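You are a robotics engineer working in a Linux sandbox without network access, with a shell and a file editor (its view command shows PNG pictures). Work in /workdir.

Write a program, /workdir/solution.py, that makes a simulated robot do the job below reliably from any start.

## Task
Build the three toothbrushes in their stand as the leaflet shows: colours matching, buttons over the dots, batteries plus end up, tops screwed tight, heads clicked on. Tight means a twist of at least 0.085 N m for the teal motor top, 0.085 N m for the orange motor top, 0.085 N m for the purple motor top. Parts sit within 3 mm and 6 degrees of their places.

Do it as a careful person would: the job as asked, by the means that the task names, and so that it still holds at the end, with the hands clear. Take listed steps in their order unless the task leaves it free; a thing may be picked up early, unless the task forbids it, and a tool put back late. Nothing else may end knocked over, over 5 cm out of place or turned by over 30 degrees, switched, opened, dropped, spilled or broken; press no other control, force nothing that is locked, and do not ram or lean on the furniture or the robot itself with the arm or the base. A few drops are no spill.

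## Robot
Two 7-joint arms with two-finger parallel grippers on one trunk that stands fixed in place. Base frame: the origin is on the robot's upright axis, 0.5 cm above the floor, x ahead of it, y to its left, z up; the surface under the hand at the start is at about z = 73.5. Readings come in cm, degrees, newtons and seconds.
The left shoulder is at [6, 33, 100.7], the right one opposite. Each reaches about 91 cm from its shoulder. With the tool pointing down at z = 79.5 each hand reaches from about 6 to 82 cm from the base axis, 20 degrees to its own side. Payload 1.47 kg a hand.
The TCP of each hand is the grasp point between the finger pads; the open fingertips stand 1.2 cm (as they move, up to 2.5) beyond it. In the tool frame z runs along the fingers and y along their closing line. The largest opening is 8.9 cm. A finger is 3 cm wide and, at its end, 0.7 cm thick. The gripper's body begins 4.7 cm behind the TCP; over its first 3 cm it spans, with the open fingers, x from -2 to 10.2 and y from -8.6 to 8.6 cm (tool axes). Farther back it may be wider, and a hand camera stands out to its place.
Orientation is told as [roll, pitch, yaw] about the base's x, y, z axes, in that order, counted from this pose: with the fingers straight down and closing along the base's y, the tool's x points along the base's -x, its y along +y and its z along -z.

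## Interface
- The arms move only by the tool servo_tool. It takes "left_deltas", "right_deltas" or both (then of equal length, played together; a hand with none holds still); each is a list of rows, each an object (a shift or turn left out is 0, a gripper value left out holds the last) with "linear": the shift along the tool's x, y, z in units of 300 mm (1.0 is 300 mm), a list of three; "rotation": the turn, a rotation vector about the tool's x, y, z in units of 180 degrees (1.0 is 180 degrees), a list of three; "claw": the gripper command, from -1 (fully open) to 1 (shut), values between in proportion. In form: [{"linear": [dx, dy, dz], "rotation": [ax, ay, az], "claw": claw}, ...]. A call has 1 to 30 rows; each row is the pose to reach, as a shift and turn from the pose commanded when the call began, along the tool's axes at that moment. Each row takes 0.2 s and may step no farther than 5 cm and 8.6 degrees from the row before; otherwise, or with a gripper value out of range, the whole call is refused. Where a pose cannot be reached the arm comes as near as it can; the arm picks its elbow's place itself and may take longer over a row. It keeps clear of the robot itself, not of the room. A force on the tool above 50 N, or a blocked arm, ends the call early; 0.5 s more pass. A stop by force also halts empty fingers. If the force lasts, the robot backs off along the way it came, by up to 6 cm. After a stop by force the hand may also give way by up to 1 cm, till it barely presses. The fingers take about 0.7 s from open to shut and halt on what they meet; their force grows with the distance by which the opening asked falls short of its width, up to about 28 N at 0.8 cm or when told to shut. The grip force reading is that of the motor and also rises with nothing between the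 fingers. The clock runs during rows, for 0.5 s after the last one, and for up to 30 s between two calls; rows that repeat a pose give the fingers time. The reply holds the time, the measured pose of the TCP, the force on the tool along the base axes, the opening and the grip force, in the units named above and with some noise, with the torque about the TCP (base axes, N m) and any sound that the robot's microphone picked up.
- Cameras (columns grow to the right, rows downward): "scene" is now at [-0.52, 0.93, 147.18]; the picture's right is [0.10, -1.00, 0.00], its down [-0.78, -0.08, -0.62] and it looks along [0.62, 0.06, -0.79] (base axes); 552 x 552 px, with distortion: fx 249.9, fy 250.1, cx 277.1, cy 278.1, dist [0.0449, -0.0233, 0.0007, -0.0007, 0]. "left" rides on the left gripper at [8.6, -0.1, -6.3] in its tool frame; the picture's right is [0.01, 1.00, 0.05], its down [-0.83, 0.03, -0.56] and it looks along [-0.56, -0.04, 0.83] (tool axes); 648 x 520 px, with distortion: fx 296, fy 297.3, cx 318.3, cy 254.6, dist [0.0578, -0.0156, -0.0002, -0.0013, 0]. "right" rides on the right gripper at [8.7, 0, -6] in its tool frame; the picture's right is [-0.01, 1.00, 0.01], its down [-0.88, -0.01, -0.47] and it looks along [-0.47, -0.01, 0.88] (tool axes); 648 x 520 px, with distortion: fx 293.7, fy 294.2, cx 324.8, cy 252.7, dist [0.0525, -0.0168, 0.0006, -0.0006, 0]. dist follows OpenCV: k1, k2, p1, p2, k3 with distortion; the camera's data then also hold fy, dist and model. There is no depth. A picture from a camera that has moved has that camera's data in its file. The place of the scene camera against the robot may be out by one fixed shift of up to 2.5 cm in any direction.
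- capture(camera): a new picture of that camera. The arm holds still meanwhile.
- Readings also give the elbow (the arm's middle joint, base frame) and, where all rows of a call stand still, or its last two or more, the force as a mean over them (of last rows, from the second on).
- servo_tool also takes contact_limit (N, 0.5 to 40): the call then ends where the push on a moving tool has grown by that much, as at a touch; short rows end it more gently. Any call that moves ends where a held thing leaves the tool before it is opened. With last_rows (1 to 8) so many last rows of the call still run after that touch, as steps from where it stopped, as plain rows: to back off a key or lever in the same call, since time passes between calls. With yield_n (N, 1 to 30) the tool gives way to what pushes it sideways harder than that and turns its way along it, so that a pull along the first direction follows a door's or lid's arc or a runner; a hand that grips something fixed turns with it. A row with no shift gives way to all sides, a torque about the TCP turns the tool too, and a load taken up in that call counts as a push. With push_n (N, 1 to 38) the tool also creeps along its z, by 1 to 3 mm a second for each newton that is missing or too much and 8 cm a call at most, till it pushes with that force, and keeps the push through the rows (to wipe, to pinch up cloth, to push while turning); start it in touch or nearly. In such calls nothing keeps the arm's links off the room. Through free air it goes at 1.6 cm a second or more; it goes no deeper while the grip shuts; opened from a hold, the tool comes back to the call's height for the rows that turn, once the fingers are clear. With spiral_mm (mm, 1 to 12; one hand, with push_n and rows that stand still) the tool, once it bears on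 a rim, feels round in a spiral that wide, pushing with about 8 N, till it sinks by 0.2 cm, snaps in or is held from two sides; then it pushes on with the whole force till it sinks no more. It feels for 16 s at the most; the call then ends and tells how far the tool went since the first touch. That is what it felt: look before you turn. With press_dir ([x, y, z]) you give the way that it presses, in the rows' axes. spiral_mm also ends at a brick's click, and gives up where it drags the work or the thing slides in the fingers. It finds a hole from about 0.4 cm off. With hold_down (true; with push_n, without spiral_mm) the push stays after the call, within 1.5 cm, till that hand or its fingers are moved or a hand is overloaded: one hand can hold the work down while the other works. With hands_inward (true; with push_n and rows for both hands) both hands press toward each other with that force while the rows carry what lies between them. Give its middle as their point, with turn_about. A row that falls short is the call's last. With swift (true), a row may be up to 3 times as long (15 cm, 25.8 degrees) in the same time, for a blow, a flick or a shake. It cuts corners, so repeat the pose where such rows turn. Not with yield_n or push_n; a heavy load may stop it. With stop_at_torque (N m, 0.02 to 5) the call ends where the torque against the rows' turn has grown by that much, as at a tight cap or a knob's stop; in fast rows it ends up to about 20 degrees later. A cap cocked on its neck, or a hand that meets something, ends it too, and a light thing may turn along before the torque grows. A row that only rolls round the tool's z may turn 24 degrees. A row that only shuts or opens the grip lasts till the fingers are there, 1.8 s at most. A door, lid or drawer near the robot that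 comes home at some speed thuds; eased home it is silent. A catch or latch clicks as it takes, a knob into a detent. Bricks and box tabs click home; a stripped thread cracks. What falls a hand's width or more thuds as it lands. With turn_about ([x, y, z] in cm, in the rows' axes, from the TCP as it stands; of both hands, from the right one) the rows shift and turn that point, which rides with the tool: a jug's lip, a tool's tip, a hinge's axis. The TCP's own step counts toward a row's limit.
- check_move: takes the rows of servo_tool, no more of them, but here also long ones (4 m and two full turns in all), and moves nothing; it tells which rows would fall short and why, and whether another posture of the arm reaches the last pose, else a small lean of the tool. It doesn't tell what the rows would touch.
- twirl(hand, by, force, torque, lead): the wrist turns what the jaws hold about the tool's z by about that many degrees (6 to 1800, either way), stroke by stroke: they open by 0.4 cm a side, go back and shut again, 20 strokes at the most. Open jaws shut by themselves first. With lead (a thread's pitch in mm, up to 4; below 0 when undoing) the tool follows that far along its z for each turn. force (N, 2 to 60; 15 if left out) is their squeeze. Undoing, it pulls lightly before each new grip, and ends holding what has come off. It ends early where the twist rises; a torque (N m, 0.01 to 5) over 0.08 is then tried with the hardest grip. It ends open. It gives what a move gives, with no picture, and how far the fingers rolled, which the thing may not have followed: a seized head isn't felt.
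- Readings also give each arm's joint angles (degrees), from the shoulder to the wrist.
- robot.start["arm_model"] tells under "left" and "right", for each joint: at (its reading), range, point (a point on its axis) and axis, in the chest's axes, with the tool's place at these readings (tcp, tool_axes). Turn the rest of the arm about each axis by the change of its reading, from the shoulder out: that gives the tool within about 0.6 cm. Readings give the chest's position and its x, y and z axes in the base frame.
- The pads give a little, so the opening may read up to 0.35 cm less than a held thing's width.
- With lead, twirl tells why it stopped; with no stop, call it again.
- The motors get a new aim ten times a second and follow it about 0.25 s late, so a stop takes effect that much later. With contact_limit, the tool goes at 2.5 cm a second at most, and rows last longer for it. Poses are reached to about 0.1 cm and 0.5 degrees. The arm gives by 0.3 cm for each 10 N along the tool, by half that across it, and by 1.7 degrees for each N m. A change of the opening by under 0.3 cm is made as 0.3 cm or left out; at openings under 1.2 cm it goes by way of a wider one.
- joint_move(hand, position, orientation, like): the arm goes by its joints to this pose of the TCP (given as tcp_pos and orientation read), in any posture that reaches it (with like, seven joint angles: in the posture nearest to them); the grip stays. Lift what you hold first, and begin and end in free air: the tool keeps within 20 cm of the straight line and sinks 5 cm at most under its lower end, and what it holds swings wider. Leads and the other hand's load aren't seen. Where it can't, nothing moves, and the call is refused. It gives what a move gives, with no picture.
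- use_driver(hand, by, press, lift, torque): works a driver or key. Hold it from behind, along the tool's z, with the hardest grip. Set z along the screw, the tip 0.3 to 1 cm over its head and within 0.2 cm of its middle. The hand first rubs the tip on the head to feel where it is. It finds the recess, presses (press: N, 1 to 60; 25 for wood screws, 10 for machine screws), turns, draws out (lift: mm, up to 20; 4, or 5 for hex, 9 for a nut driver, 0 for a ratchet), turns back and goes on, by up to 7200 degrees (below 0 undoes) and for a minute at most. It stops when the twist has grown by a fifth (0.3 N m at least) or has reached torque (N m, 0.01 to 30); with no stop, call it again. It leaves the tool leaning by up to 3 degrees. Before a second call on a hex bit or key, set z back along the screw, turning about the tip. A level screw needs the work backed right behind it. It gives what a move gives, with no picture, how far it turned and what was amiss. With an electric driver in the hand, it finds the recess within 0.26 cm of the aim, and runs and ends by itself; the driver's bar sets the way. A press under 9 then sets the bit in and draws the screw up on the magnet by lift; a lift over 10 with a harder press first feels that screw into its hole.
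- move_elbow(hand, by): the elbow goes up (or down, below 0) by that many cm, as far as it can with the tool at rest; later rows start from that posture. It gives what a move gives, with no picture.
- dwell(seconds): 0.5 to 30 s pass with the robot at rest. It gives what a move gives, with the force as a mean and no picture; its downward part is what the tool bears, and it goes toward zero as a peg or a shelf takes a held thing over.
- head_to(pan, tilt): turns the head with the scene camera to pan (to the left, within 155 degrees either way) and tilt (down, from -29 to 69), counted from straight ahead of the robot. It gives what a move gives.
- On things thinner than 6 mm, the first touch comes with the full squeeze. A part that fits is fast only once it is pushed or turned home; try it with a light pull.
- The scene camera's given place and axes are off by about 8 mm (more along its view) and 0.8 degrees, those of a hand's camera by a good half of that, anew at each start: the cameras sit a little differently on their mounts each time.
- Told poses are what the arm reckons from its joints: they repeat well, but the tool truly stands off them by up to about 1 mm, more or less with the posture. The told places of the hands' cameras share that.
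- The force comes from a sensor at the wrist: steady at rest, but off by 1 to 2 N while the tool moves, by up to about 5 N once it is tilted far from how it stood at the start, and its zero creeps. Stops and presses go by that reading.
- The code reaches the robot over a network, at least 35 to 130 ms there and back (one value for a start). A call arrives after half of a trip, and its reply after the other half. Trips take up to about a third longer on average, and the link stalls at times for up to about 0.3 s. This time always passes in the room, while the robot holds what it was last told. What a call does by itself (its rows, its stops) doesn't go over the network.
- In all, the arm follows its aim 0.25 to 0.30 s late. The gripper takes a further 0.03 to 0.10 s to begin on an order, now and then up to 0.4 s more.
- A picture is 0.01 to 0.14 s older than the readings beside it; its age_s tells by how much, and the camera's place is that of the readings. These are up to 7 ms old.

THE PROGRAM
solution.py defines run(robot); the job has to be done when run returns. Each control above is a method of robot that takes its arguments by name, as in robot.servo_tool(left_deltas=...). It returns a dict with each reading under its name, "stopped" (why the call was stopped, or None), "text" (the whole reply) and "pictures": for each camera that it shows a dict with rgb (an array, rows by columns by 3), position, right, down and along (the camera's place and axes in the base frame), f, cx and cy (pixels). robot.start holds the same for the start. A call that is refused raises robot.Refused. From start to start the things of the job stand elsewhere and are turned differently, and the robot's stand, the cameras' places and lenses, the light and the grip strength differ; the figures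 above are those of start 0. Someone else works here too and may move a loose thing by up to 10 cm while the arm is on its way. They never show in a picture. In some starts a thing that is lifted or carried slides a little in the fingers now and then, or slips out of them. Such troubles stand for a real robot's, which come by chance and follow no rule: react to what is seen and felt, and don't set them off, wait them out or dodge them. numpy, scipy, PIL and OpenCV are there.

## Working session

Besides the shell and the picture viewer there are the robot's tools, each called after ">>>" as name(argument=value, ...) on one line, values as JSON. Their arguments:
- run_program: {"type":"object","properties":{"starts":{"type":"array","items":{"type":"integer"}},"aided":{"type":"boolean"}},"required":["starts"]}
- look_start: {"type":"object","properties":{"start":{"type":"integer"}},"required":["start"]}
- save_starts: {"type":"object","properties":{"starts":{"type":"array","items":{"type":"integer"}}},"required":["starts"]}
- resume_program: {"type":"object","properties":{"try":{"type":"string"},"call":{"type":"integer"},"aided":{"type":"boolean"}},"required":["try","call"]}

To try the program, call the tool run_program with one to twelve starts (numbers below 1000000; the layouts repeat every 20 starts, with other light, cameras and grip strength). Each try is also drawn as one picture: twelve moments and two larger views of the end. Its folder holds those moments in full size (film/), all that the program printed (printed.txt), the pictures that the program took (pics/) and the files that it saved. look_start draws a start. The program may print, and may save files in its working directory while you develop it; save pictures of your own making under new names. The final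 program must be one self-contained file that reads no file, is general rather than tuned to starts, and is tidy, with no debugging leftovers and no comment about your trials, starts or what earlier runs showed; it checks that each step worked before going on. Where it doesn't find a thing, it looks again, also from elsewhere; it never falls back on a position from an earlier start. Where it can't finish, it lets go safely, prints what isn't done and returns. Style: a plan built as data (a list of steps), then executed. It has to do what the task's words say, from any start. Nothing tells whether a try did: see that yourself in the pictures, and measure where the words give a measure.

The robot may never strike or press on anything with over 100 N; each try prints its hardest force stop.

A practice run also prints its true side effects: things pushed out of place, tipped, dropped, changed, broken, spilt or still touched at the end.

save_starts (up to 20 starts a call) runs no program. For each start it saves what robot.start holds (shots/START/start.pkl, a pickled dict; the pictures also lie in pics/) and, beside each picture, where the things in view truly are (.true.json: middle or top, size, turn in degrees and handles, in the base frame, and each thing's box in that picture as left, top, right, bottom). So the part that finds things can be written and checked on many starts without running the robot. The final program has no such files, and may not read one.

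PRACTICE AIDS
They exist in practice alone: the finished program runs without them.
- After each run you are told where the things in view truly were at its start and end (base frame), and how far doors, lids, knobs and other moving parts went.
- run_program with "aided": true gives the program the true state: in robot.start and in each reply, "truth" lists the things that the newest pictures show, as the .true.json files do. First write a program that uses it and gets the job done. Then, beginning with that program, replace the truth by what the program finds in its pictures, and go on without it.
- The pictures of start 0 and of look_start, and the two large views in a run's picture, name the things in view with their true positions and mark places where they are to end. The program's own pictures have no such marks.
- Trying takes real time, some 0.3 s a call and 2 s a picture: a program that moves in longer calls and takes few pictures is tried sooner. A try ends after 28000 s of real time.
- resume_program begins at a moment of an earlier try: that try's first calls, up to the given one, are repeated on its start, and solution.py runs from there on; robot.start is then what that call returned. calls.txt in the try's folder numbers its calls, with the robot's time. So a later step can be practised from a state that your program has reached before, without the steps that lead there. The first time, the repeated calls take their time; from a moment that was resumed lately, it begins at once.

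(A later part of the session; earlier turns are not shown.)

```bash
cd /workdir && wc -l src/*.py && cat src/60_work.py
```

```text
   22 src/00_head.py
   52 src/10_geometry.py
   70 src/20_shapes.py
  244 src/30_vision.py
   76 src/33_maps.py
  367 src/35_world.py
  369 src/40_arm.py
  227 src/50_planning.py
  361 src/60_work.py
   69 src/90_run.py
 1857 total


# ------------------------------------------------------------------- the work

SNUG, TIGHT = 0.06, 0.15  # N m; the second is safely over the twist that is asked for
WIND_UP = 27.5  # how far a handle turns in its socket under that twist
THREAD = (240, 1200)  # a top has to get tight between these angles
# How far over its seat a part may be when it is let go, and when it has settled.
RELEASE = {"handle": 0.3, "battery": 0.9, "top": 0.55, "head": 0.95}
SETTLED = {"handle": 0.25, "battery": 0.3, "top": 0.55, "head": 1.1}
PROBES = [shift(*turn(z=137.5 * k)[:3, 0] * np.sqrt(k) / 10) for k in range(12)]  # round a seat
NEAR_SEAT = np.array([0.3, 0.3, 0.4, 0.5, 0.5, 10])  # the slack of a mounted part

# Where each hand looks from: distance and angle from its shoulder, and its lean.
SURVEY = [(36, 15, 10), (50, 12, 45), (50, -15, 45), (50, -40, 45), (38, -48, 10), (36, -15, 10)]
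# How each hand looks at the stand: its yaw, roll and pitch, and its distance.
ORBIT = [(55, 15, 20, 13), (105, -15, -8, 12), (155, 0, 28, 19),
         (205, 18, -8, 12), (255, -15, 20, 13), (305, 0, -12, 18)]


class Assembler:
    """The steps of the job. Each checks its result and raises a Setback if that is amiss."""

    def __init__(self, robot):
        self.world, link = World(), Link(robot)
        self.arms = [Arm(link, side, self.world) for side in ("left", "right")]
        self.planner = Planner(self.world, self.arms)
        self.overview = []  # the views of the newest survey
        self.rounds = 0  # counts surveys and orbits, so that each looks from other places

    # Looking

    def bring(self, arm, tool, posture=None, gap=None):
        """Take a hand to a pose, with the other one out of its way."""
        for other in self.arms:
            if other is not arm:
                other.park()
        if gap is not None and not arm.held and arm.gap > gap + 0.3:
            arm.set_gap(gap)
        arm.travel(tool, posture)
        if gap is not None and not arm.held and arm.gap < gap - 0.3:
            arm.set_gap(gap)

    def sweep(self):
        """Views of the whole table."""
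        views, aside = [], 6 * ((self.rounds + 1) % 3 - 1)
        self.rounds += 1
        for arm, (distance, angle, lean) in product(self.arms, SURVEY):
            centre = shift(*arm.chain.shoulder[:2], self.world.table + 24.5)
            self.bring(arm, centre @ turn(z=angle * arm.outward + aside) @ shift(distance)
                       @ turn(z=180) @ turn(y=lean) @ DOWN, gap=0)
            views.append(arm.look())
        return views

    def look_at(self, point, azimuths):
        """Close views of a point from these sides, as far as the hands get there."""
        views = []
        for azimuth in azimuths:
            stance = self.planner.vantage(point, azimuth)
            if stance:
                self.bring(*stance, gap=LOOKING_GAP)
                views.append(stance[0].look())
        if not views:
            raise Setback("no camera gets near enough")
        return views

    def look_at_front(self, point):
        return self.look_at(point, heading(-self.world.stand[:, 1]) + np.array([-30, 30]))

    def survey(self):
        self.overview = self.sweep()
        if not self.world.find_stand(self.overview):
            raise Setback("the stand is not to be seen")
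        self.world.find_leaflet(self.overview)

    def calibrate(self):
        def options(arm):
            for lean, aside, back in product(range(0, 51, 10), (0, -25, 25), (0, 4, 8)):
                tool = (shift(*middle) @ turn(z=arm.bearing(middle)) @ turn(y=-lean)
                        @ turn(z=yaw + aside) @ turn(roll, pitch) @ shift(z=distance + back) @ DOWN)
                yield tool, (lean + abs(aside) + 3 * back) / 15

        views, middle = [], apply(self.world.stand, [0, -1, PLATE])
        for arm, (yaw, roll, pitch, distance) in product(self.arms[::-1], ORBIT):
            stance = self.planner.stance([arm], options, gap=0, headroom=10)
            if stance:
                self.bring(*stance, gap=0)
                views.append(arm.look())
        before = self.world.stand
        self.world.find_stand(views)
        unmoved = norm((self.world.stand - before)[:3, 3]) < 1.5
        if not unmoved:
            self.overview = self.sweep()
        agreeing = self.world.calibrate(views + self.overview)
        dbg('calibrated', unmoved, [sum(v.arm is a for v in agreeing & set(views)) for a in self.arms], len(views), self.world.scale, versus_stand(self.world.stand, self.world))  #D
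        if min(sum(view.arm is arm for view in agreeing & set(views)) for arm in self.arms) < 4:
            raise Setback("the views of the stand do not agree")

    def find_things(self):
        self.world.find_things(self.overview)
        missing = [str(part) for part in self.world.parts.values() if part.pose is None]
        if missing:
            self.overview = self.sweep()
            raise Setback(f"not to be seen: {', '.join(missing)}")

    def locate_stand(self):
        world = self.world
        views = self.look_at_front(world.stand[:3, 3])
        if world.confirm_stand(views):
            return
        if not (world.find_stand(views) or world.find_stand(self.sweep())):
            raise Setback("the stand is not to be seen")
        if not world.confirm_stand(self.look_at_front(world.stand[:3, 3])):
            raise Setback("the stand is not where it seemed to be")

    def locate(self, part):
        """Find out exactly how a loose part rests; false if it is nowhere on the table."""
        world = self.world
        for _ in range(3):
            if part.pose is None and not world.search(part, self.sweep()):
                break
            middle = world.middle(part)
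            sides = [60, 180, 300] if part.kind == "handle" else [120, 240]
            nearest = min(self.arms, key=lambda arm: arm.distance(middle))
            views = self.look_at(middle, nearest.bearing(middle) + np.array(sides))
            if world.confirm(part, views, world.slack(part, 0.5)):
                if part.has_front and part.standing:
                    world.find_front(part, views)
                return True
            world.search(part, views)
        return False

    def inspect(self, part):
        """Look at a part on its brush; gives its pose as seen from its seat, or None."""
        world = self.world
        views = self.look_at_front(world.middle(part))
        if not world.confirm_stand(views):
            raise Setback("the stand has moved")
        if not world.confirm(part, views, NEAR_SEAT):
            return None
        if part.has_front:
            world.find_front(part, views)
        dbg('inspect', part, (inv(world.seat(part)) @ part.pose)[:3, 3], rotvec(inv(world.seat(part)) @ part.pose))  #D
        off = inv(world.seat(part)) @ part.pose
        if part.upright and norm(off[:2, 3]) < 0.6:
            part.pose = world.seat(part) @ shift(z=off[2, 3]) @ turn(z=rotvec(off)[2])
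        return off if off[2, 3] > -0.6 else None

    def is_seated(self, part):
        """Find a part, on the table or on its brush; true if it sits there as it should."""
        if not part.mounted:
            if self.locate(part):
                return False
            part.pose, part.mounted = self.world.seat(part), True
        off = self.inspect(part)
        if off is None:
            part.pose, part.mounted = None, False
            raise Setback(f"the {part} is not to be seen")
        facing = not part.has_front or abs(rotvec(off)[2]) < 20
        return part.upright and facing and off[2, 3] < SETTLED[part.kind]

    # Carrying

    def close_on(self, part, grip):
        """Lower the open fingers round a part and shut them."""
        arm, tool = grip.arm, grip.pose @ grip.grasp
        if arm.slide(tool, step=0.5, contact_limit=6):
            arm.failed.append(tool)
            raise Setback(f"the fingers met something at the {part}")
        arm.set_gap(0)
        dbg('gap', part, arm.gap, grip.width, arm.read('grip_force'), arm.read('wrist_force'))  #D
        if abs(arm.gap - grip.width) > 0.4:
            raise Setback(f"the fingers missed the {part}")

    def release(self, arm):
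        arm.set_gap(arm.gap + OPENING)
        arm.held = None
        arm.rise(LIFT - 1)

    def pick(self, part, grip):
        world, arm = self.world, grip.arm
        self.bring(arm, grip.hover, grip.posture, grip.width + OPENING)
        if not world.still_there(part, arm.look()):
            raise Setback(f"the {part} has moved")
        self.close_on(part, grip)
        arm.held, arm.hold, arm.hold_view = part, inv(grip.grasp), arm.look()
        part.pose, part.mounted = None, False
        dbg('gripped', versus(part, arm.pose @ arm.hold, world))  #D
        arm.rise(grip.lift)
        if not arm.still_holds:
            raise Setback(f"the {part} slipped out of the fingers")

    def check_hold(self, arm):
        """See whether the held part is still there, and how far it has slid; gives the view."""
        view = arm.look()
        if not arm.still_holds:
            raise Setback(f"the {arm.held} slipped out of the fingers")
        move = slippage(placed(self.world.pieces(arm.held), arm.hold), arm.hold_view, view)
        dbg('hold' if np.allclose(move, np.eye(4)) else 'SLID', arm.held, np.array(slippage.dbg), (move @ arm.hold - arm.hold)[:3, 3], rotvec(move)[1], 'before', versus(arm.held, arm.pose @ arm.hold, self.world), 'after', versus(arm.held, arm.pose @ move @ arm.hold, self.world))  #D
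        arm.hold, arm.hold_view = move @ arm.hold, view
        return view

    def lower(self, arm, goal, mouth, depth):
        """Lower the held part till it bears on something; gives the tool's pose for its goal."""
        tool = goal @ inv(arm.hold)
        arm.slide(shift(z=mouth + 0.7) @ tool, step=0.5, contact_limit=6)
        arm.slide(shift(z=depth) @ tool, step=0.15, contact_limit=4)
        dbg('lowered', arm.held, (arm.pose - tool)[:3, 3], arm.read('wrist_force'), versus(arm.held, arm.pose @ arm.hold, self.world))  #D
        return tool

    def set_down(self, part, grip, anyhow=False):
        """Carry the held part to a spot on the table and let go of it there, if that is free."""
        arm = grip.arm
        self.bring(arm, grip.hover, grip.posture)
        self.check_hold(arm)
        if arm.over(self.lower(arm, grip.pose, 0.5, -0.6)) > 1.2 and not anyhow:
            self.world.blocks.append(apply(grip.pose, HULLS[part.kind]))
            raise Setback(f"something lies where the {part} was to be set down")
        part.pose = grip.pose
        self.release(arm)

    def goes_down(self, arm, tool):
        """Push the held part if it has stopped short; true if it is on its way into its seat."""
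        touch, allowed = arm.over(tool), RELEASE[arm.held.kind]
        if touch > allowed and arm.still_holds:
            if arm.held.kind == "head":  # a tight fit, but it gives only if it is on its pin
                arm.press(20, depth=0.5)
                allowed = max(allowed, touch - 0.3)
            else:
                arm.nudge()
            dbg('NUDGE', arm.held, (arm.pose - tool)[:3, 3], arm.read('wrist_force'))  #D
        return arm.over(tool) <= allowed and arm.still_holds

    def set_on(self, part, grip):
        """Carry the held part to its seat, feel for the way in, and let go of it there."""
        world, arm, carrier = self.world, grip.arm, self.world.carrier(part)
        self.bring(arm, grip.hover, grip.posture)
        view, clicks = self.check_hold(arm), arm.link.clicks
        load = apply(arm.pose @ arm.hold, world.scale * HULLS[part.kind])
        if not (world.still_there(carrier, view, load) if carrier
                else world.confirm_stand([view], load)):
            raise Setback(f"the seat of the {part} has moved")
        goal, depth = frame(grip.pose[:3, :3], world.seat(part)[:3, 3]), RELEASE[part.kind] - 0.5
        for probe in PROBES:
            tool = self.lower(arm, probe @ goal, world.measures(part).sunk, depth)
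            if self.goes_down(arm, tool):
                break
            arm.rise(0.7)
            self.check_hold(arm)
        else:
            arm.failed.append(tool)
            raise Setback(f"the {part} did not go down to its seat")
        part.pose, part.mounted = goal, True
        if part.kind == "head":
            part.clicked = arm.link.clicks > clicks or arm.press(36, depth=arm.over(tool) + 0.5)
            dbg('pressed', part, part.clicked, (arm.pose - tool)[:3, 3], arm.read('wrist_force'), versus(part, goal, world), yaws(part.colour))  #D
        self.release(arm)

    def mount(self, part):
        for _ in range(5):
            if self.is_seated(part):
                return
            blocker = self.planner.blocker(part)
            load = blocker if blocker and self.locate(blocker) else part
            grip, seated = self.planner.route(load, aside=load is not part)
            self.pick(load, grip.before)
            (self.set_on if seated else self.set_down)(load, grip)
        raise Setback(f"the {part} is not seated")

    # Screwing and clicking

    def approach(self, part, grip):
        """Bring a hand over the uppermost part of a brush."""
        self.bring(grip.arm, grip.hover, grip.posture, grip.width + OPENING)
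        if not self.world.still_there(part, grip.arm.look()):
            raise Setback(f"the {part} has moved")

    def tighten(self, top):
        """Screw a top down stroke by stroke, then turn the whole brush back to face the front."""
        grip, sweep = self.planner.stroke(top)
        dbg('stroke', grip.arm.side, grip.lean, sweep, grip.cost)  #D
        arm, foot = grip.arm, apply(self.world.socket(top.colour), [0, 0, 1])
        self.approach(top, grip)
        idle, twist, turned = arm.twist(foot), 0, 0
        self.close_on(top, grip)
        while twist < TIGHT:
            if top.screwed > THREAD[1]:
                raise Setback(f"the {top} does not get tight")
            if turned > sweep - 3:
                arm.set_gap(arm.gap + 1)
                turned -= arm.swing(foot, turned, 8)
                idle = arm.twist(foot)
                arm.set_gap(0)
            angle = arm.swing(foot, turned - sweep, 5, stop_at_torque=SNUG) if twist < 0.04 else 0
            angle += arm.swing(foot, -2.5 if twist < 0.1 else -1.5, 1.25)
            turned, top.screwed, twist = turned - angle, top.screwed - angle, arm.twist(foot) - idle
            dbg('turn', turned, twist, arm.read('wrist_force'), yaws(top.colour))  #D
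        if top.screwed < THREAD[0]:
            top.screwed -= arm.swing(foot, turned, 5)
            raise Setback(f"the {top} binds too early")
        unwound = arm.swing(foot, WIND_UP, 1, stop_at_torque=twist + SNUG)
        dbg('back', unwound, twist, top.screwed, yaws(top.colour))  #D
        top.pose = self.world.seat(top)
        self.release(arm)
        if unwound < WIND_UP - 3:
            raise Setback("the handle jammed in its socket, which may have loosened the top")

    def square(self, handle, tolerance=2.0):
        """Turn a brush in its socket till its button is over the dot, within about this angle."""
        uppermost = self.world.brush(handle.colour)[-1]
        for leeway in range(4):
            off = self.inspect(handle)
            if off is None or not handle.facing_known or abs(rotvec(off)[2]) > 30:
                raise Setback(f"the button of the {handle} is not to be seen")
            if abs(rotvec(off)[2]) < tolerance + leeway / 2:
                return
            grip, = cheapest(self.planner.on_brush(uppermost), 1)
            self.approach(uppermost, grip)
            self.close_on(uppermost, grip)
            grip.arm.swing(grip.pose[:3, 3], -rotvec(off)[2], 1, stop_at_torque=SNUG)
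            uppermost.pose = uppermost.pose @ turn(z=-rotvec(off)[2])
            dbg('squared', yaws(handle.colour))  #D
            self.release(grip.arm)
        raise Setback(f"the button of the {handle} is not over its dot")

    def click(self, head):
        """Press on a head with the fingertips, unless it clicked as it was set on."""
        if head.clicked:
            return
        grip, = cheapest(self.planner.on_brush(head), 1)
        self.approach(head, grip)
        arm, tip = grip.arm, apply(head.pose, [0, 0, self.world.measures(head).length])
        tool = frame(grip.hover[:3, :3], tip) @ shift(z=-TIP)
        arm.slide(shift(z=1.5) @ tool)
        arm.set_gap(0)
        arm.slide(shift(z=-1) @ tool, step=0.15, contact_limit=4)
        head.clicked = arm.press(43, depth=1.5)
        dbg('fingertips', head.clicked, (arm.pose - tool)[:3, 3], arm.read('wrist_force'))  #D
        arm.rise(3)
        off = self.inspect(head)
        if off is None or off[2, 3] > (0.35 if head.clicked else 0.12):
            raise Setback(f"the {head} did not click")

    # After a setback

    def free_hands(self):
        """Take the hands away from the work, and set down what they carry."""
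        for arm in self.arms:
            if not arm.still_holds:
                arm.held = None
                arm.set_gap(arm.gap + OPENING * (arm.read("grip_force") > 10))
            arm.rise(np.clip(20 - arm.height(arm.pose), 0, LIFT - 1))
        if self.world.extent is not None:
            self.locate_stand()
        for arm in self.arms:
            if arm.held:
                self.set_down(arm.held, self.planner.way_out(arm), anyhow=True)

    def withdraw(self):
        for arm in self.arms:
            arm.park()
```

```bash
cd /workdir && cat src/00_head.py src/90_run.py && cat build.sh
```

```text
"""Build three toothbrushes in their stand: handles, batteries, motor tops, brush heads.

The hand cameras survey the table and are calibrated on the stand's three dots. Each part is
located by fitting its shape to close views, carried to its place and checked there. A part that
lies on its side, or that one hand cannot take all the way, is set down in between.
"""
from copy import copy
from dataclasses import astuple, dataclass, replace
from functools import cached_property, partial
from itertools import batched, pairwise, permutations, product
from operator import itemgetter

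import cv2
import numpy as np
from numpy.linalg import inv, norm
from scipy.optimize import least_squares
from scipy.spatial import ConvexHull, KDTree
from scipy.spatial.transform import Rotation


class Setback(Exception):
    """A step did not work out as it should; it may be tried again."""


# ------------------------------------------------------------------- the plan

ATTEMPTS = 4


@dataclass
class Step:
    words: str
    action: callable
    arguments: tuple = ()


PREPARATION = [Step("survey the table", Assembler.survey),
               Step("calibrate the cameras on the stand", Assembler.calibrate),
               Step("find the parts", Assembler.find_things)]
LET_GO = Step("let go", Assembler.free_hands)
WITHDRAW = Step("take the hands clear", Assembler.withdraw)

# The leaflet's stages; each is done for all three brushes before the next.
STAGES = [[("stand the {} in its socket", Assembler.mount, "handle")],
          [("put the {} in, plus end up", Assembler.mount, "battery")],
          [("set the {} on", Assembler.mount, "top"),
           ("screw the {} tight", Assembler.tighten, "top"),
           ("turn the button of the {} over its dot", Assembler.square, "handle")],
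          [("set the {} on", Assembler.mount, "head"),
           ("click the {} home", Assembler.click, "head")],
          [("see that the button of the {} is still over its dot",
            partial(Assembler.square, tolerance=4.5), "handle")]]


def assembly_plan(world):
    """The steps for all brushes, the farthest first so that no hand reaches over a taller one."""
    colours = sorted(COLOURS, key=lambda colour: -world.socket(colour)[0, 3])
    return [Step(words.format(world.parts[kind, colour]), action, (world.parts[kind, colour],))
            for stage in STAGES for colour in colours for words, action, kind in stage]


def attempt(assembler, step):
    """Try a step a few times; true once it is done."""
    for repeat in range(ATTEMPTS):
        try:
            if repeat:
                assembler.free_hands()
            step.action(assembler, *step.arguments)
            return True
        except Exception as setback:  # whatever it was, the hands must not stay in the work
            dbg('SETBACK', setback)  #D
            print(f"Could not {step.words}: {setback}.")
    return False


def execute(assembler, plan):
    """Do the steps in their order; gives those that are left undone."""
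    for index, step in enumerate(plan):
        checkpoint(assembler, step)  #D
        if not attempt(assembler, step):
            attempt(assembler, LET_GO)
            return plan[index:]
    return []


def run(robot):
    assembler = Assembler(robot)
    if resumed(assembler): return execute(assembler, resumed(assembler))  #D
    undone = execute(assembler, PREPARATION) or execute(assembler, assembly_plan(assembler.world))
    undone += execute(assembler, [WITHDRAW])
    print("Not done: " + "; ".join(step.words for step in undone) if undone else "All done.")
#!/bin/bash
# build.sh final | dev [run call steps]      CHAOS=share of starts whose beliefs are jolted
cd /workdir
if [ "$1" = final ]; then cat src/*.py | grep -v '#D$' > solution.py
else cat src/*.py dev/harness.py > solution.py
  if [ -n "$DROP" ]; then echo "_droptest()" >> solution.py; fi
  if [ -n "$CHAOS" ]; then echo "_CHAOS=$CHAOS; _chaos()" >> solution.py; fi
  if [ -n "$2" ]; then python3 -c "
import pickle; print('_RESUME=%r; _STEPS=%s'%(pickle.load(open('runs/$2/ck.pkl','rb'))[$3].hex(),'${4:-99}'))" >> solution.py; fi
fi
python3 -m py_compile solution.py && wc -l solution.py; rm -rf __pycache__
```

```bash
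cd /workdir && cat src/40_arm.py
```

```text
# ---------------------------------------------------------------------- arms

MAX_GAP = 8.88
TIP = 2.5  # how far the nearly shut fingertips stand beyond the TCP
PAD = 1.55  # half the width of a finger pad
LENS, SIGHT = np.array([8.8, 0, -6.1]), np.array([-0.5, 0, 0.866])  # of the camera, roughly
SENSOR = (0, 0, -16)  # where the force is measured
HEADROOM = 8.8  # over the table, clear of all loose parts
TRAVEL_MARGIN = 1.2
GIVE = 0.03  # of the arm, for each newton


class Link:
    """The robot's controls, with its newest readings."""

    def __init__(self, robot):
        self.robot = robot
        self.state = dict(robot.start)
        self.clicks = 0  # how many the microphone has picked up

    def __call__(self, control, **arguments):
        try:
            reply = getattr(self.robot, control)(**arguments)
        except self.robot.Refused as refusal:
            raise Setback(f"{control} was refused: {refusal}") from None
        self.state.update(reply)
        self.clicks += any(sound in str(reply.get("heard")) for sound in ("snap", "click"))
        return reply


class Chain:
    """Kinematics of one arm, for many postures at once."""

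    def __init__(self, model, chest):
        self.zero = np.array(model["at"])
        self.low, self.high = (np.array(model["range"]) + [7, -7]).T
        self.low[3] = 38  # short of the stretched elbow, where the arm would lock
        self.points = apply(chest, model["point"])
        self.axes = np.array(model["axis"]) @ chest[:3, :3].T
        self.tool = chest @ frame(np.transpose(model["tool_axes"]), model["tcp"])
        self.shoulder = self.points[0]

    def forward(self, postures):
        """The tool's poses, and a point and the axis of each joint."""
        rotation, origin = np.tile(np.eye(3), (len(postures), 1, 1)), 0
        points, axes = [], []
        for point, axis, angles in zip(self.points, self.axes, np.radians(postures - self.zero).T):
            points.append(rotation @ point + origin)
            axes.append(rotation @ axis)
            rotation = rotation @ Rotation.from_rotvec(np.outer(angles, axis)).as_matrix()
            origin = points[-1] - rotation @ point
        moved = np.tile(np.eye(4), (len(postures), 1, 1))
        moved[:, :3, :3], moved[:, :3, 3] = rotation, origin
        return moved @ self.tool, np.stack(points, 1), np.stack(axes, 1)

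    def follow(self, postures, goals, tidy_steps=0):
        """The postures that lead from these to the goals, and which of them get there.

        During the tidy steps the elbow is also drawn to its highest place.
        """
        postures, goals = np.array(postures, float), np.array(goals)
        for step in range(tidy_steps + 12):
            tools, points, axes = self.forward(postures)
            twist = Rotation.from_matrix(goals[:, :3, :3] @ tools[:, :3, :3].mT).as_rotvec()
            error = np.hstack([goals[:, :3, 3] - tools[:, :3, 3], 30 * twist])
            jacobian = np.dstack([np.cross(axes, tools[:, None, :3, 3] - points), 30 * axes]).mT
            pull = np.radians(postures) * [0, 0, -0.6, 0, -0.08, 0, 0] * (step < tidy_steps)
            rest = error[..., None] - jacobian @ pull[..., None]
            damped = jacobian @ jacobian.mT + 0.3 * np.eye(6)
            change = np.degrees(pull + (jacobian.mT @ np.linalg.solve(damped, rest))[..., 0])
            postures += change / np.maximum(1, abs(change).max(1, keepdims=True) / 25)
            if step < tidy_steps:
                postures[:, 6] = wrap(postures[:, 6])
            postures[:, :6] = np.clip(postures, self.low, self.high)[:, :6]
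        return postures, (norm(error, axis=1) < 0.05) & (abs(postures[:, 6]) < self.high[6])

    def solve(self, goals):
        """The most natural posture for each goal, and which goals are in reach."""
        wrists = [(0, 50), (75, 50), (-75, 50), (0, -35)]
        goals = np.repeat(goals, len(wrists), axis=0)
        seeds = np.tile([0.0, 20, 0, 110, 0, 0, 0], (len(goals), 1))
        seeds[:, 0] = heading((goals[:, :3, 3] - self.shoulder).T) * self.axes[0, 2]
        seeds[:, 4:6] = wrists * (len(goals) // len(wrists))
        roll = self.forward(seeds)[0][:, :3, :3].mT @ goals[:, :3, :3]
        roll = heading([roll[:, 0, 0] + roll[:, 1, 1], roll[:, 1, 0] - roll[:, 0, 1]])
        seeds[:, 6] = roll * np.sign(self.axes[6] @ self.tool[:3, 2])
        postures, reached = self.follow(seeds, goals, tidy_steps=20)
        cost = np.where(reached, abs(postures) @ [0, 0, 1, 0, 0.2, 0, 0.1], np.inf)
        best = cost.reshape(-1, len(wrists)).argmin(1) + np.arange(0, len(goals), len(wrists))
        return postures[best], reached[best] & (abs(postures[best, 2]) < 70)


def hand_boxes(gap):
    """The gripper as boxes (low and high corner) in the tool's frame; the pads come first."""
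    half = gap / 2
    tip = np.sqrt(5.5 ** 2 - (half - 0.9) ** 2) - 3  # the fingers swing on 5.5 cm links
    boxes = []
    for width, inner, outer, back, front in [(PAD, 0, 0.7, 4, 0), (0.85, 0.7, 1.4, 4, 0.5),
                                             (1.5, 0, 2.7, 5.6, 3.8), (1.5, 0, 5.4, 8.5, 5.3)]:
        boxes.append([(-width, half + inner, tip - back), (width, half + outer, tip - front)])
        boxes.append([(-width, -half - outer, tip - back), (width, -half - inner, tip - front)])
    return np.array(boxes + [
        [(-3, -5.8, -7.5), (3, 5.8, -4.6)],  # palm
        [(-4, -6.5, -16), (4, 6.5, -7.5)],  # body
        [(-5.5, -2.2, -12.5), (8, 2.2, -8)],  # plug and camera bracket
        [(7, -2.4, -10.7), (11.9, 2.4, -5.7)],  # camera
    ])


def hand_clearance(tools, boxes, obstacles):
    """For each pose of the tool, the distance from its boxes to the nearest obstacle point."""
    middles, halves = boxes.mean(1), (boxes[:, 1] - boxes[:, 0]) / 2
    clearances = []
    for tool in tools:
        near = apply(inv(tool), obstacles[norm(obstacles - tool[:3, 3], axis=1) < 22])
        outside = np.maximum(abs(near[:, None] - middles) - halves, 0)
        clearances.append(norm(outside, axis=2).min(initial=5))
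    return np.array(clearances)


def lowest(tools, boxes):
    """For each pose of the tool, the height of the lowest corner of its boxes."""
    tools = np.reshape(tools, (-1, 4, 4))
    up, halves = tools[:, 2, :3], (boxes[:, 1] - boxes[:, 0]) / 2
    return (up @ boxes.mean(1).T - abs(up) @ halves.T).min(1) + tools[:, 2, 3]


def shares(steps):
    """How much of a move each row has done, for a move of about so many steps."""
    count = int(np.clip(np.ceil(steps), 1, 30))
    return np.arange(1, count + 1) / count


class Arm:
    """One arm with its gripper and its camera."""

    def __init__(self, link, side, world):
        self.link, self.side, self.world = link, side, world
        chest = frame(np.transpose(link.state["chest axes"]), link.state["chest position"])
        self.chain = Chain(link.state["arm_model"][side], chest)
        self.outward = np.sign(self.chain.shoulder[1])
        self.berth = self.chain.shoulder + [28, 16 * self.outward, 1]
        self.aim = self.pose  # the commanded pose, which rows count from
        self.mount = np.eye(4)  # corrects the told place and axes of the camera
        self.held = None  # the part between the fingers
        self.hold = None  # its pose in the tool's frame
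        self.hold_view = None  # shows it there
        self.failed = []  # poses of the tool that did not work out

    def read(self, name):
        return self.link.state[f"{self.side}_{name}"]

    @property
    def pose(self):
        rotation = Rotation.from_euler("xyz", self.read("orientation"), degrees=True)
        return frame(rotation.as_matrix(), self.read("tcp_pos")) @ DOWN

    @property
    def posture(self):
        return np.array(self.read("joint angles"))

    @property
    def gap(self):
        return self.read("finger_gap")

    @property
    def still_holds(self):
        return self.held is not None and self.gap > 0.2

    def over(self, tool):
        """How much higher the hand is than this pose."""
        return self.pose[2, 3] - tool[2, 3]

    def distance(self, point):
        return norm(point[:2] - self.chain.shoulder[:2])

    def bearing(self, point):
        return heading(point[:2] - self.chain.shoulder[:2])

    def boxes(self):
        """The gripper as it is now, with what it holds."""
        if not self.held:
            return hand_boxes(self.gap)
        points = apply(self.hold, self.world.scale * HULLS[self.held.kind])
        return np.vstack([hand_boxes(self.gap), [[points.min(0), points.max(0)]]])

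    def clearance(self, postures, boxes, obstacles):
        """For each posture, how far hand, wrist and forearm keep from the obstacles."""
        tools, points, axes = self.chain.forward(np.array(postures))
        tcp, along, wrist = tools[:, :3, 3], tools[:, :3, 2], points[:, 5]
        clearances = hand_clearance(tools, boxes, obstacles)
        for start, end, radius in [(tcp - 18 * along, tcp - 25 * along, 5.0),
                                   (wrist - 3 * axes[:, 5], wrist + 3 * axes[:, 5], 5.5),
                                   (wrist, points[:, 3], 5.5)]:
            span, offsets = (end - start)[:, None], obstacles[::3] - start[:, None]
            share = np.clip((offsets * span).sum(2) / (span ** 2).sum(2), 0, 1)
            to_things = norm(offsets - share[..., None] * span, axis=2).min(1, initial=20)
            to_table = np.minimum(start[:, 2], end[:, 2]) - self.world.table
            clearances = np.minimum(clearances, np.minimum(to_things, to_table) - radius)
        return clearances

    def rate(self, tools, boxes, obstacles, lift=0.0):
        """How awkward each pose of the tool is (infinite if impossible), and the postures above."""
        tools = np.reshape(tools, (-1, 4, 4))
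        costs, postures = np.full(len(tools), np.inf), np.zeros((len(tools), 7))
        wrists = tools[:, :3, 3] - 28 * tools[:, :3, 2]
        likely = ((norm(wrists - self.chain.shoulder, axis=1) < 72)
                  & (lowest(tools, boxes[:4]) > self.world.table + 0.1)
                  & (lowest(tools, boxes[4:]) > self.world.table + 0.8))
        if likely.any():
            low, reached = self.chain.solve(tools[likely])
            high, lifted = self.chain.follow(low, shift(z=lift) @ tools[likely])
            room = np.minimum(*(self.clearance(end, boxes, obstacles) for end in (low, high)))
            spare = np.minimum(high - self.chain.low, self.chain.high - high).min(1)
            straight_wrist = np.minimum(abs(low[:, 5]), abs(high[:, 5]))
            cost = (np.maximum(2 - room, 0) ** 2 + np.maximum(1 - spare / 15, 0)
                    + np.maximum(2 - straight_wrist / 10, 0) + abs(high[:, 2]) / 60)
            costs[likely] = np.where(reached & lifted & (room > 0.25), cost, np.inf)
            postures[likely] = high
        costs += np.maximum(20 - wrists[:, 0], 0) / 2  # near the trunk
        for tool in self.failed:
            costs += 3 * (abs((tools - tool)[:, :3] / [0.3, 0.3, 0.3, 9]).max((1, 2)) < 1)
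        return costs, postures

    def travel(self, goal, posture=None):
        """Go through free air to a pose, rising as far as the things on the way demand."""
        self.failed.append(goal)
        if posture is None:
            (posture,), (reached,) = self.chain.solve([goal])
            if not reached:
                raise Setback(f"a pose is out of the {self.side} hand's reach")
        for floor in (HEADROOM, 13, 17, 21, 25, 30):
            up, down = self.ascent(self.posture, floor), self.ascent(posture, floor)[::-1]
            if self.is_free(up[-1], down[0]):
                break
        else:
            raise Setback(f"the {self.side} hand has no free way")
        stops = [stop for start, end in pairwise(up + down) for stop in self.legs(start, end)]
        for stop in stops[:-1]:
            self.hop(stop)
        self.hop(posture, goal)
        self.failed.pop()

    def hop(self, posture, tool=None, splits=4):
        """Move by the joints; where the robot finds no way, in two halves."""
        if tool is None:
            (tool,) = self.chain.forward(posture[None])[0]
        angles = Rotation.from_matrix((tool @ DOWN)[:3, :3]).as_euler("xyz", degrees=True)
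        try:
            reply = self.link("joint_move", hand=self.side, position=tool[:3, 3].tolist(),
                              orientation=angles.tolist(), like=posture.tolist())
        except Setback:
            if not splits:
                raise
            self.hop((self.posture + posture) / 2, None, splits - 1)
            self.hop(posture, tool, splits - 1)
            return
        self.aim = self.pose if reply["stopped"] else tool
        if reply["stopped"]:
            raise Setback(f"the arm {reply['stopped']}")

    def height(self, tools):
        """How far the hand and its load are over the table."""
        return lowest(tools, self.boxes()).min() - self.world.table

    def ascent(self, posture, floor):
        """Postures that lift the hand this high: straight up while it can, then by the shoulder."""
        postures, (tool,) = [posture], self.chain.forward(posture[None])[0]
        rises = np.arange(floor - self.height(tool), 0.8, -1)
        if len(rises):
            lifted, reached = self.chain.follow([posture] * len(rises),
                                                [shift(z=rise) @ tool for rise in rises])
            postures += list(lifted[reached][:1])
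            lacking = rises[0] - rises[reached].max(initial=0)
            if lacking:
                postures.append(postures[-1] - [0, lacking, 0, 0, 0, 0, 0])
        return postures

    def is_free(self, start, end):
        path = np.linspace(start, end, 3 + int(abs(end - start).max() / 2.5))
        height = self.height(self.chain.forward(path)[0])
        room = self.clearance(path, self.boxes(), self.world.obstacles())
        return height > CLUTTER_HEIGHT - 0.3 and room.min() > TRAVEL_MARGIN

    def legs(self, start, end):
        """Split a move so that the tool stays near the chord of each leg."""
        track = self.chain.forward(np.linspace(start, end, 11))[0][:, :3, 3]
        bulge = norm(track - np.linspace(track[0], track[-1], 11), axis=1).max()
        sag = track[[0, -1], 2].min() - track[:, 2].min()
        if bulge < 12 and sag < 3:
            return [end]
        return self.legs(start, (start + end) / 2) + self.legs((start + end) / 2, end)

    def servo(self, rows, **options):
        return self.link("servo_tool", **{f"{self.side}_deltas": rows}, **options)

    def slide(self, goal, step=2.0, **options):
        """Go to a nearby pose in a straight line; true if something stopped the hand."""
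        move = inv(self.aim) @ goal
        linear, rotation = move[:3, 3], rotvec(move)
        if norm(rotation) < 0.4:  # finer than the arm can turn
            rotation = np.zeros(3)
        rows = [{"linear": (linear * share / 30).tolist(),
                 "rotation": (rotation * share / 180).tolist()}
                for share in shares(max(norm(linear) / step, norm(rotation) / 5))]
        stopped = self.servo(rows, **options)["stopped"]
        self.aim = self.pose if stopped else self.aim @ shift(*linear) @ turn(*rotation)
        return bool(stopped) or norm(self.aim[:3, 3] - self.pose[:3, 3]) > 0.5

    def rise(self, height):
        self.slide(shift(z=height) @ self.aim, step=1.0)

    def nudge(self):
        """Push down lightly."""
        self.servo([{"linear": [0, 0, 0]}] * 8, push_n=10, press_dir=(-self.aim[2, :3]).tolist())
        self.aim = self.pose

    def press(self, force, depth):
        """Press down step by step, keeping to the vertical, till something clicks; true if so."""
        start, clicks, idle = self.pose, self.link.clicks, self.read("wrist_force")[2]
        upright = start
        for _ in range(16):
            lacking = force + idle - self.read("wrist_force")[2]
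            if self.link.clicks > clicks or lacking < 2 or (start - upright)[2, 3] > depth:
                break
            step = np.clip(lacking * GIVE, 0.12, 0.3)
            self.slide(shift(z=-step) @ upright @ inv(self.pose) @ self.aim, step=0.1)
            upright = shift(z=(self.pose - start)[2, 3]) @ start
            dbg('press', (self.pose - start)[:3, 3], rotvec(self.pose @ inv(start)), self.read('wrist_force'), self.link.clicks > clicks)  #D
        self.slide(upright, step=0.2)
        return self.link.clicks > clicks

    def swing(self, point, angle, step, **options):
        """Turn about the vertical through a point, along a thread; gives the angle turned."""
        start, up = self.pose, self.aim[2, :3]
        rows = [{"linear": (up * THREAD_PITCH * part / 360 / 30).tolist(),
                 "rotation": (up * part / 180).tolist()}
                for part in angle * shares(abs(angle) / step)]
        reply = self.servo(rows, turn_about=apply(inv(self.aim), point).tolist(), **options)
        goal = shift(z=THREAD_PITCH * angle / 360) @ turned_about(point, angle, self.aim)
        self.aim = self.pose if reply["stopped"] else goal
        return rotvec(self.pose @ inv(start))[2]

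    def twist(self, foot):
        """The torque about the vertical, in N m, of a gripped thing that stands at this point.

        It is taken about the line from there to the sensor, on which stray forces have no lever.
        """
        self.link("dwell", seconds=0.5)
        lever, line = (self.pose[:3, 3] - foot) / 100, apply(self.pose, SENSOR) - foot
        return (self.read("ft_torque") + np.cross(lever, self.read("wrist_force"))) @ line / line[2]

    def set_gap(self, gap):
        self.servo([{"claw": 1 - 2 * min(gap, MAX_GAP) / MAX_GAP}])

    def look(self):
        """A picture by the hand's camera, once the arm has come to rest."""
        self.link("dwell", seconds=0.5)
        return View(self.link("capture", camera=self.side)["pictures"][self.side], self)

    @property
    def parked(self):
        return norm(self.pose[:3, 3] - self.berth) < 3

    def park(self):
        if not self.parked:
            self.travel(shift(*self.berth) @ turn(z=self.bearing(self.berth) + 180) @ DOWN)
```

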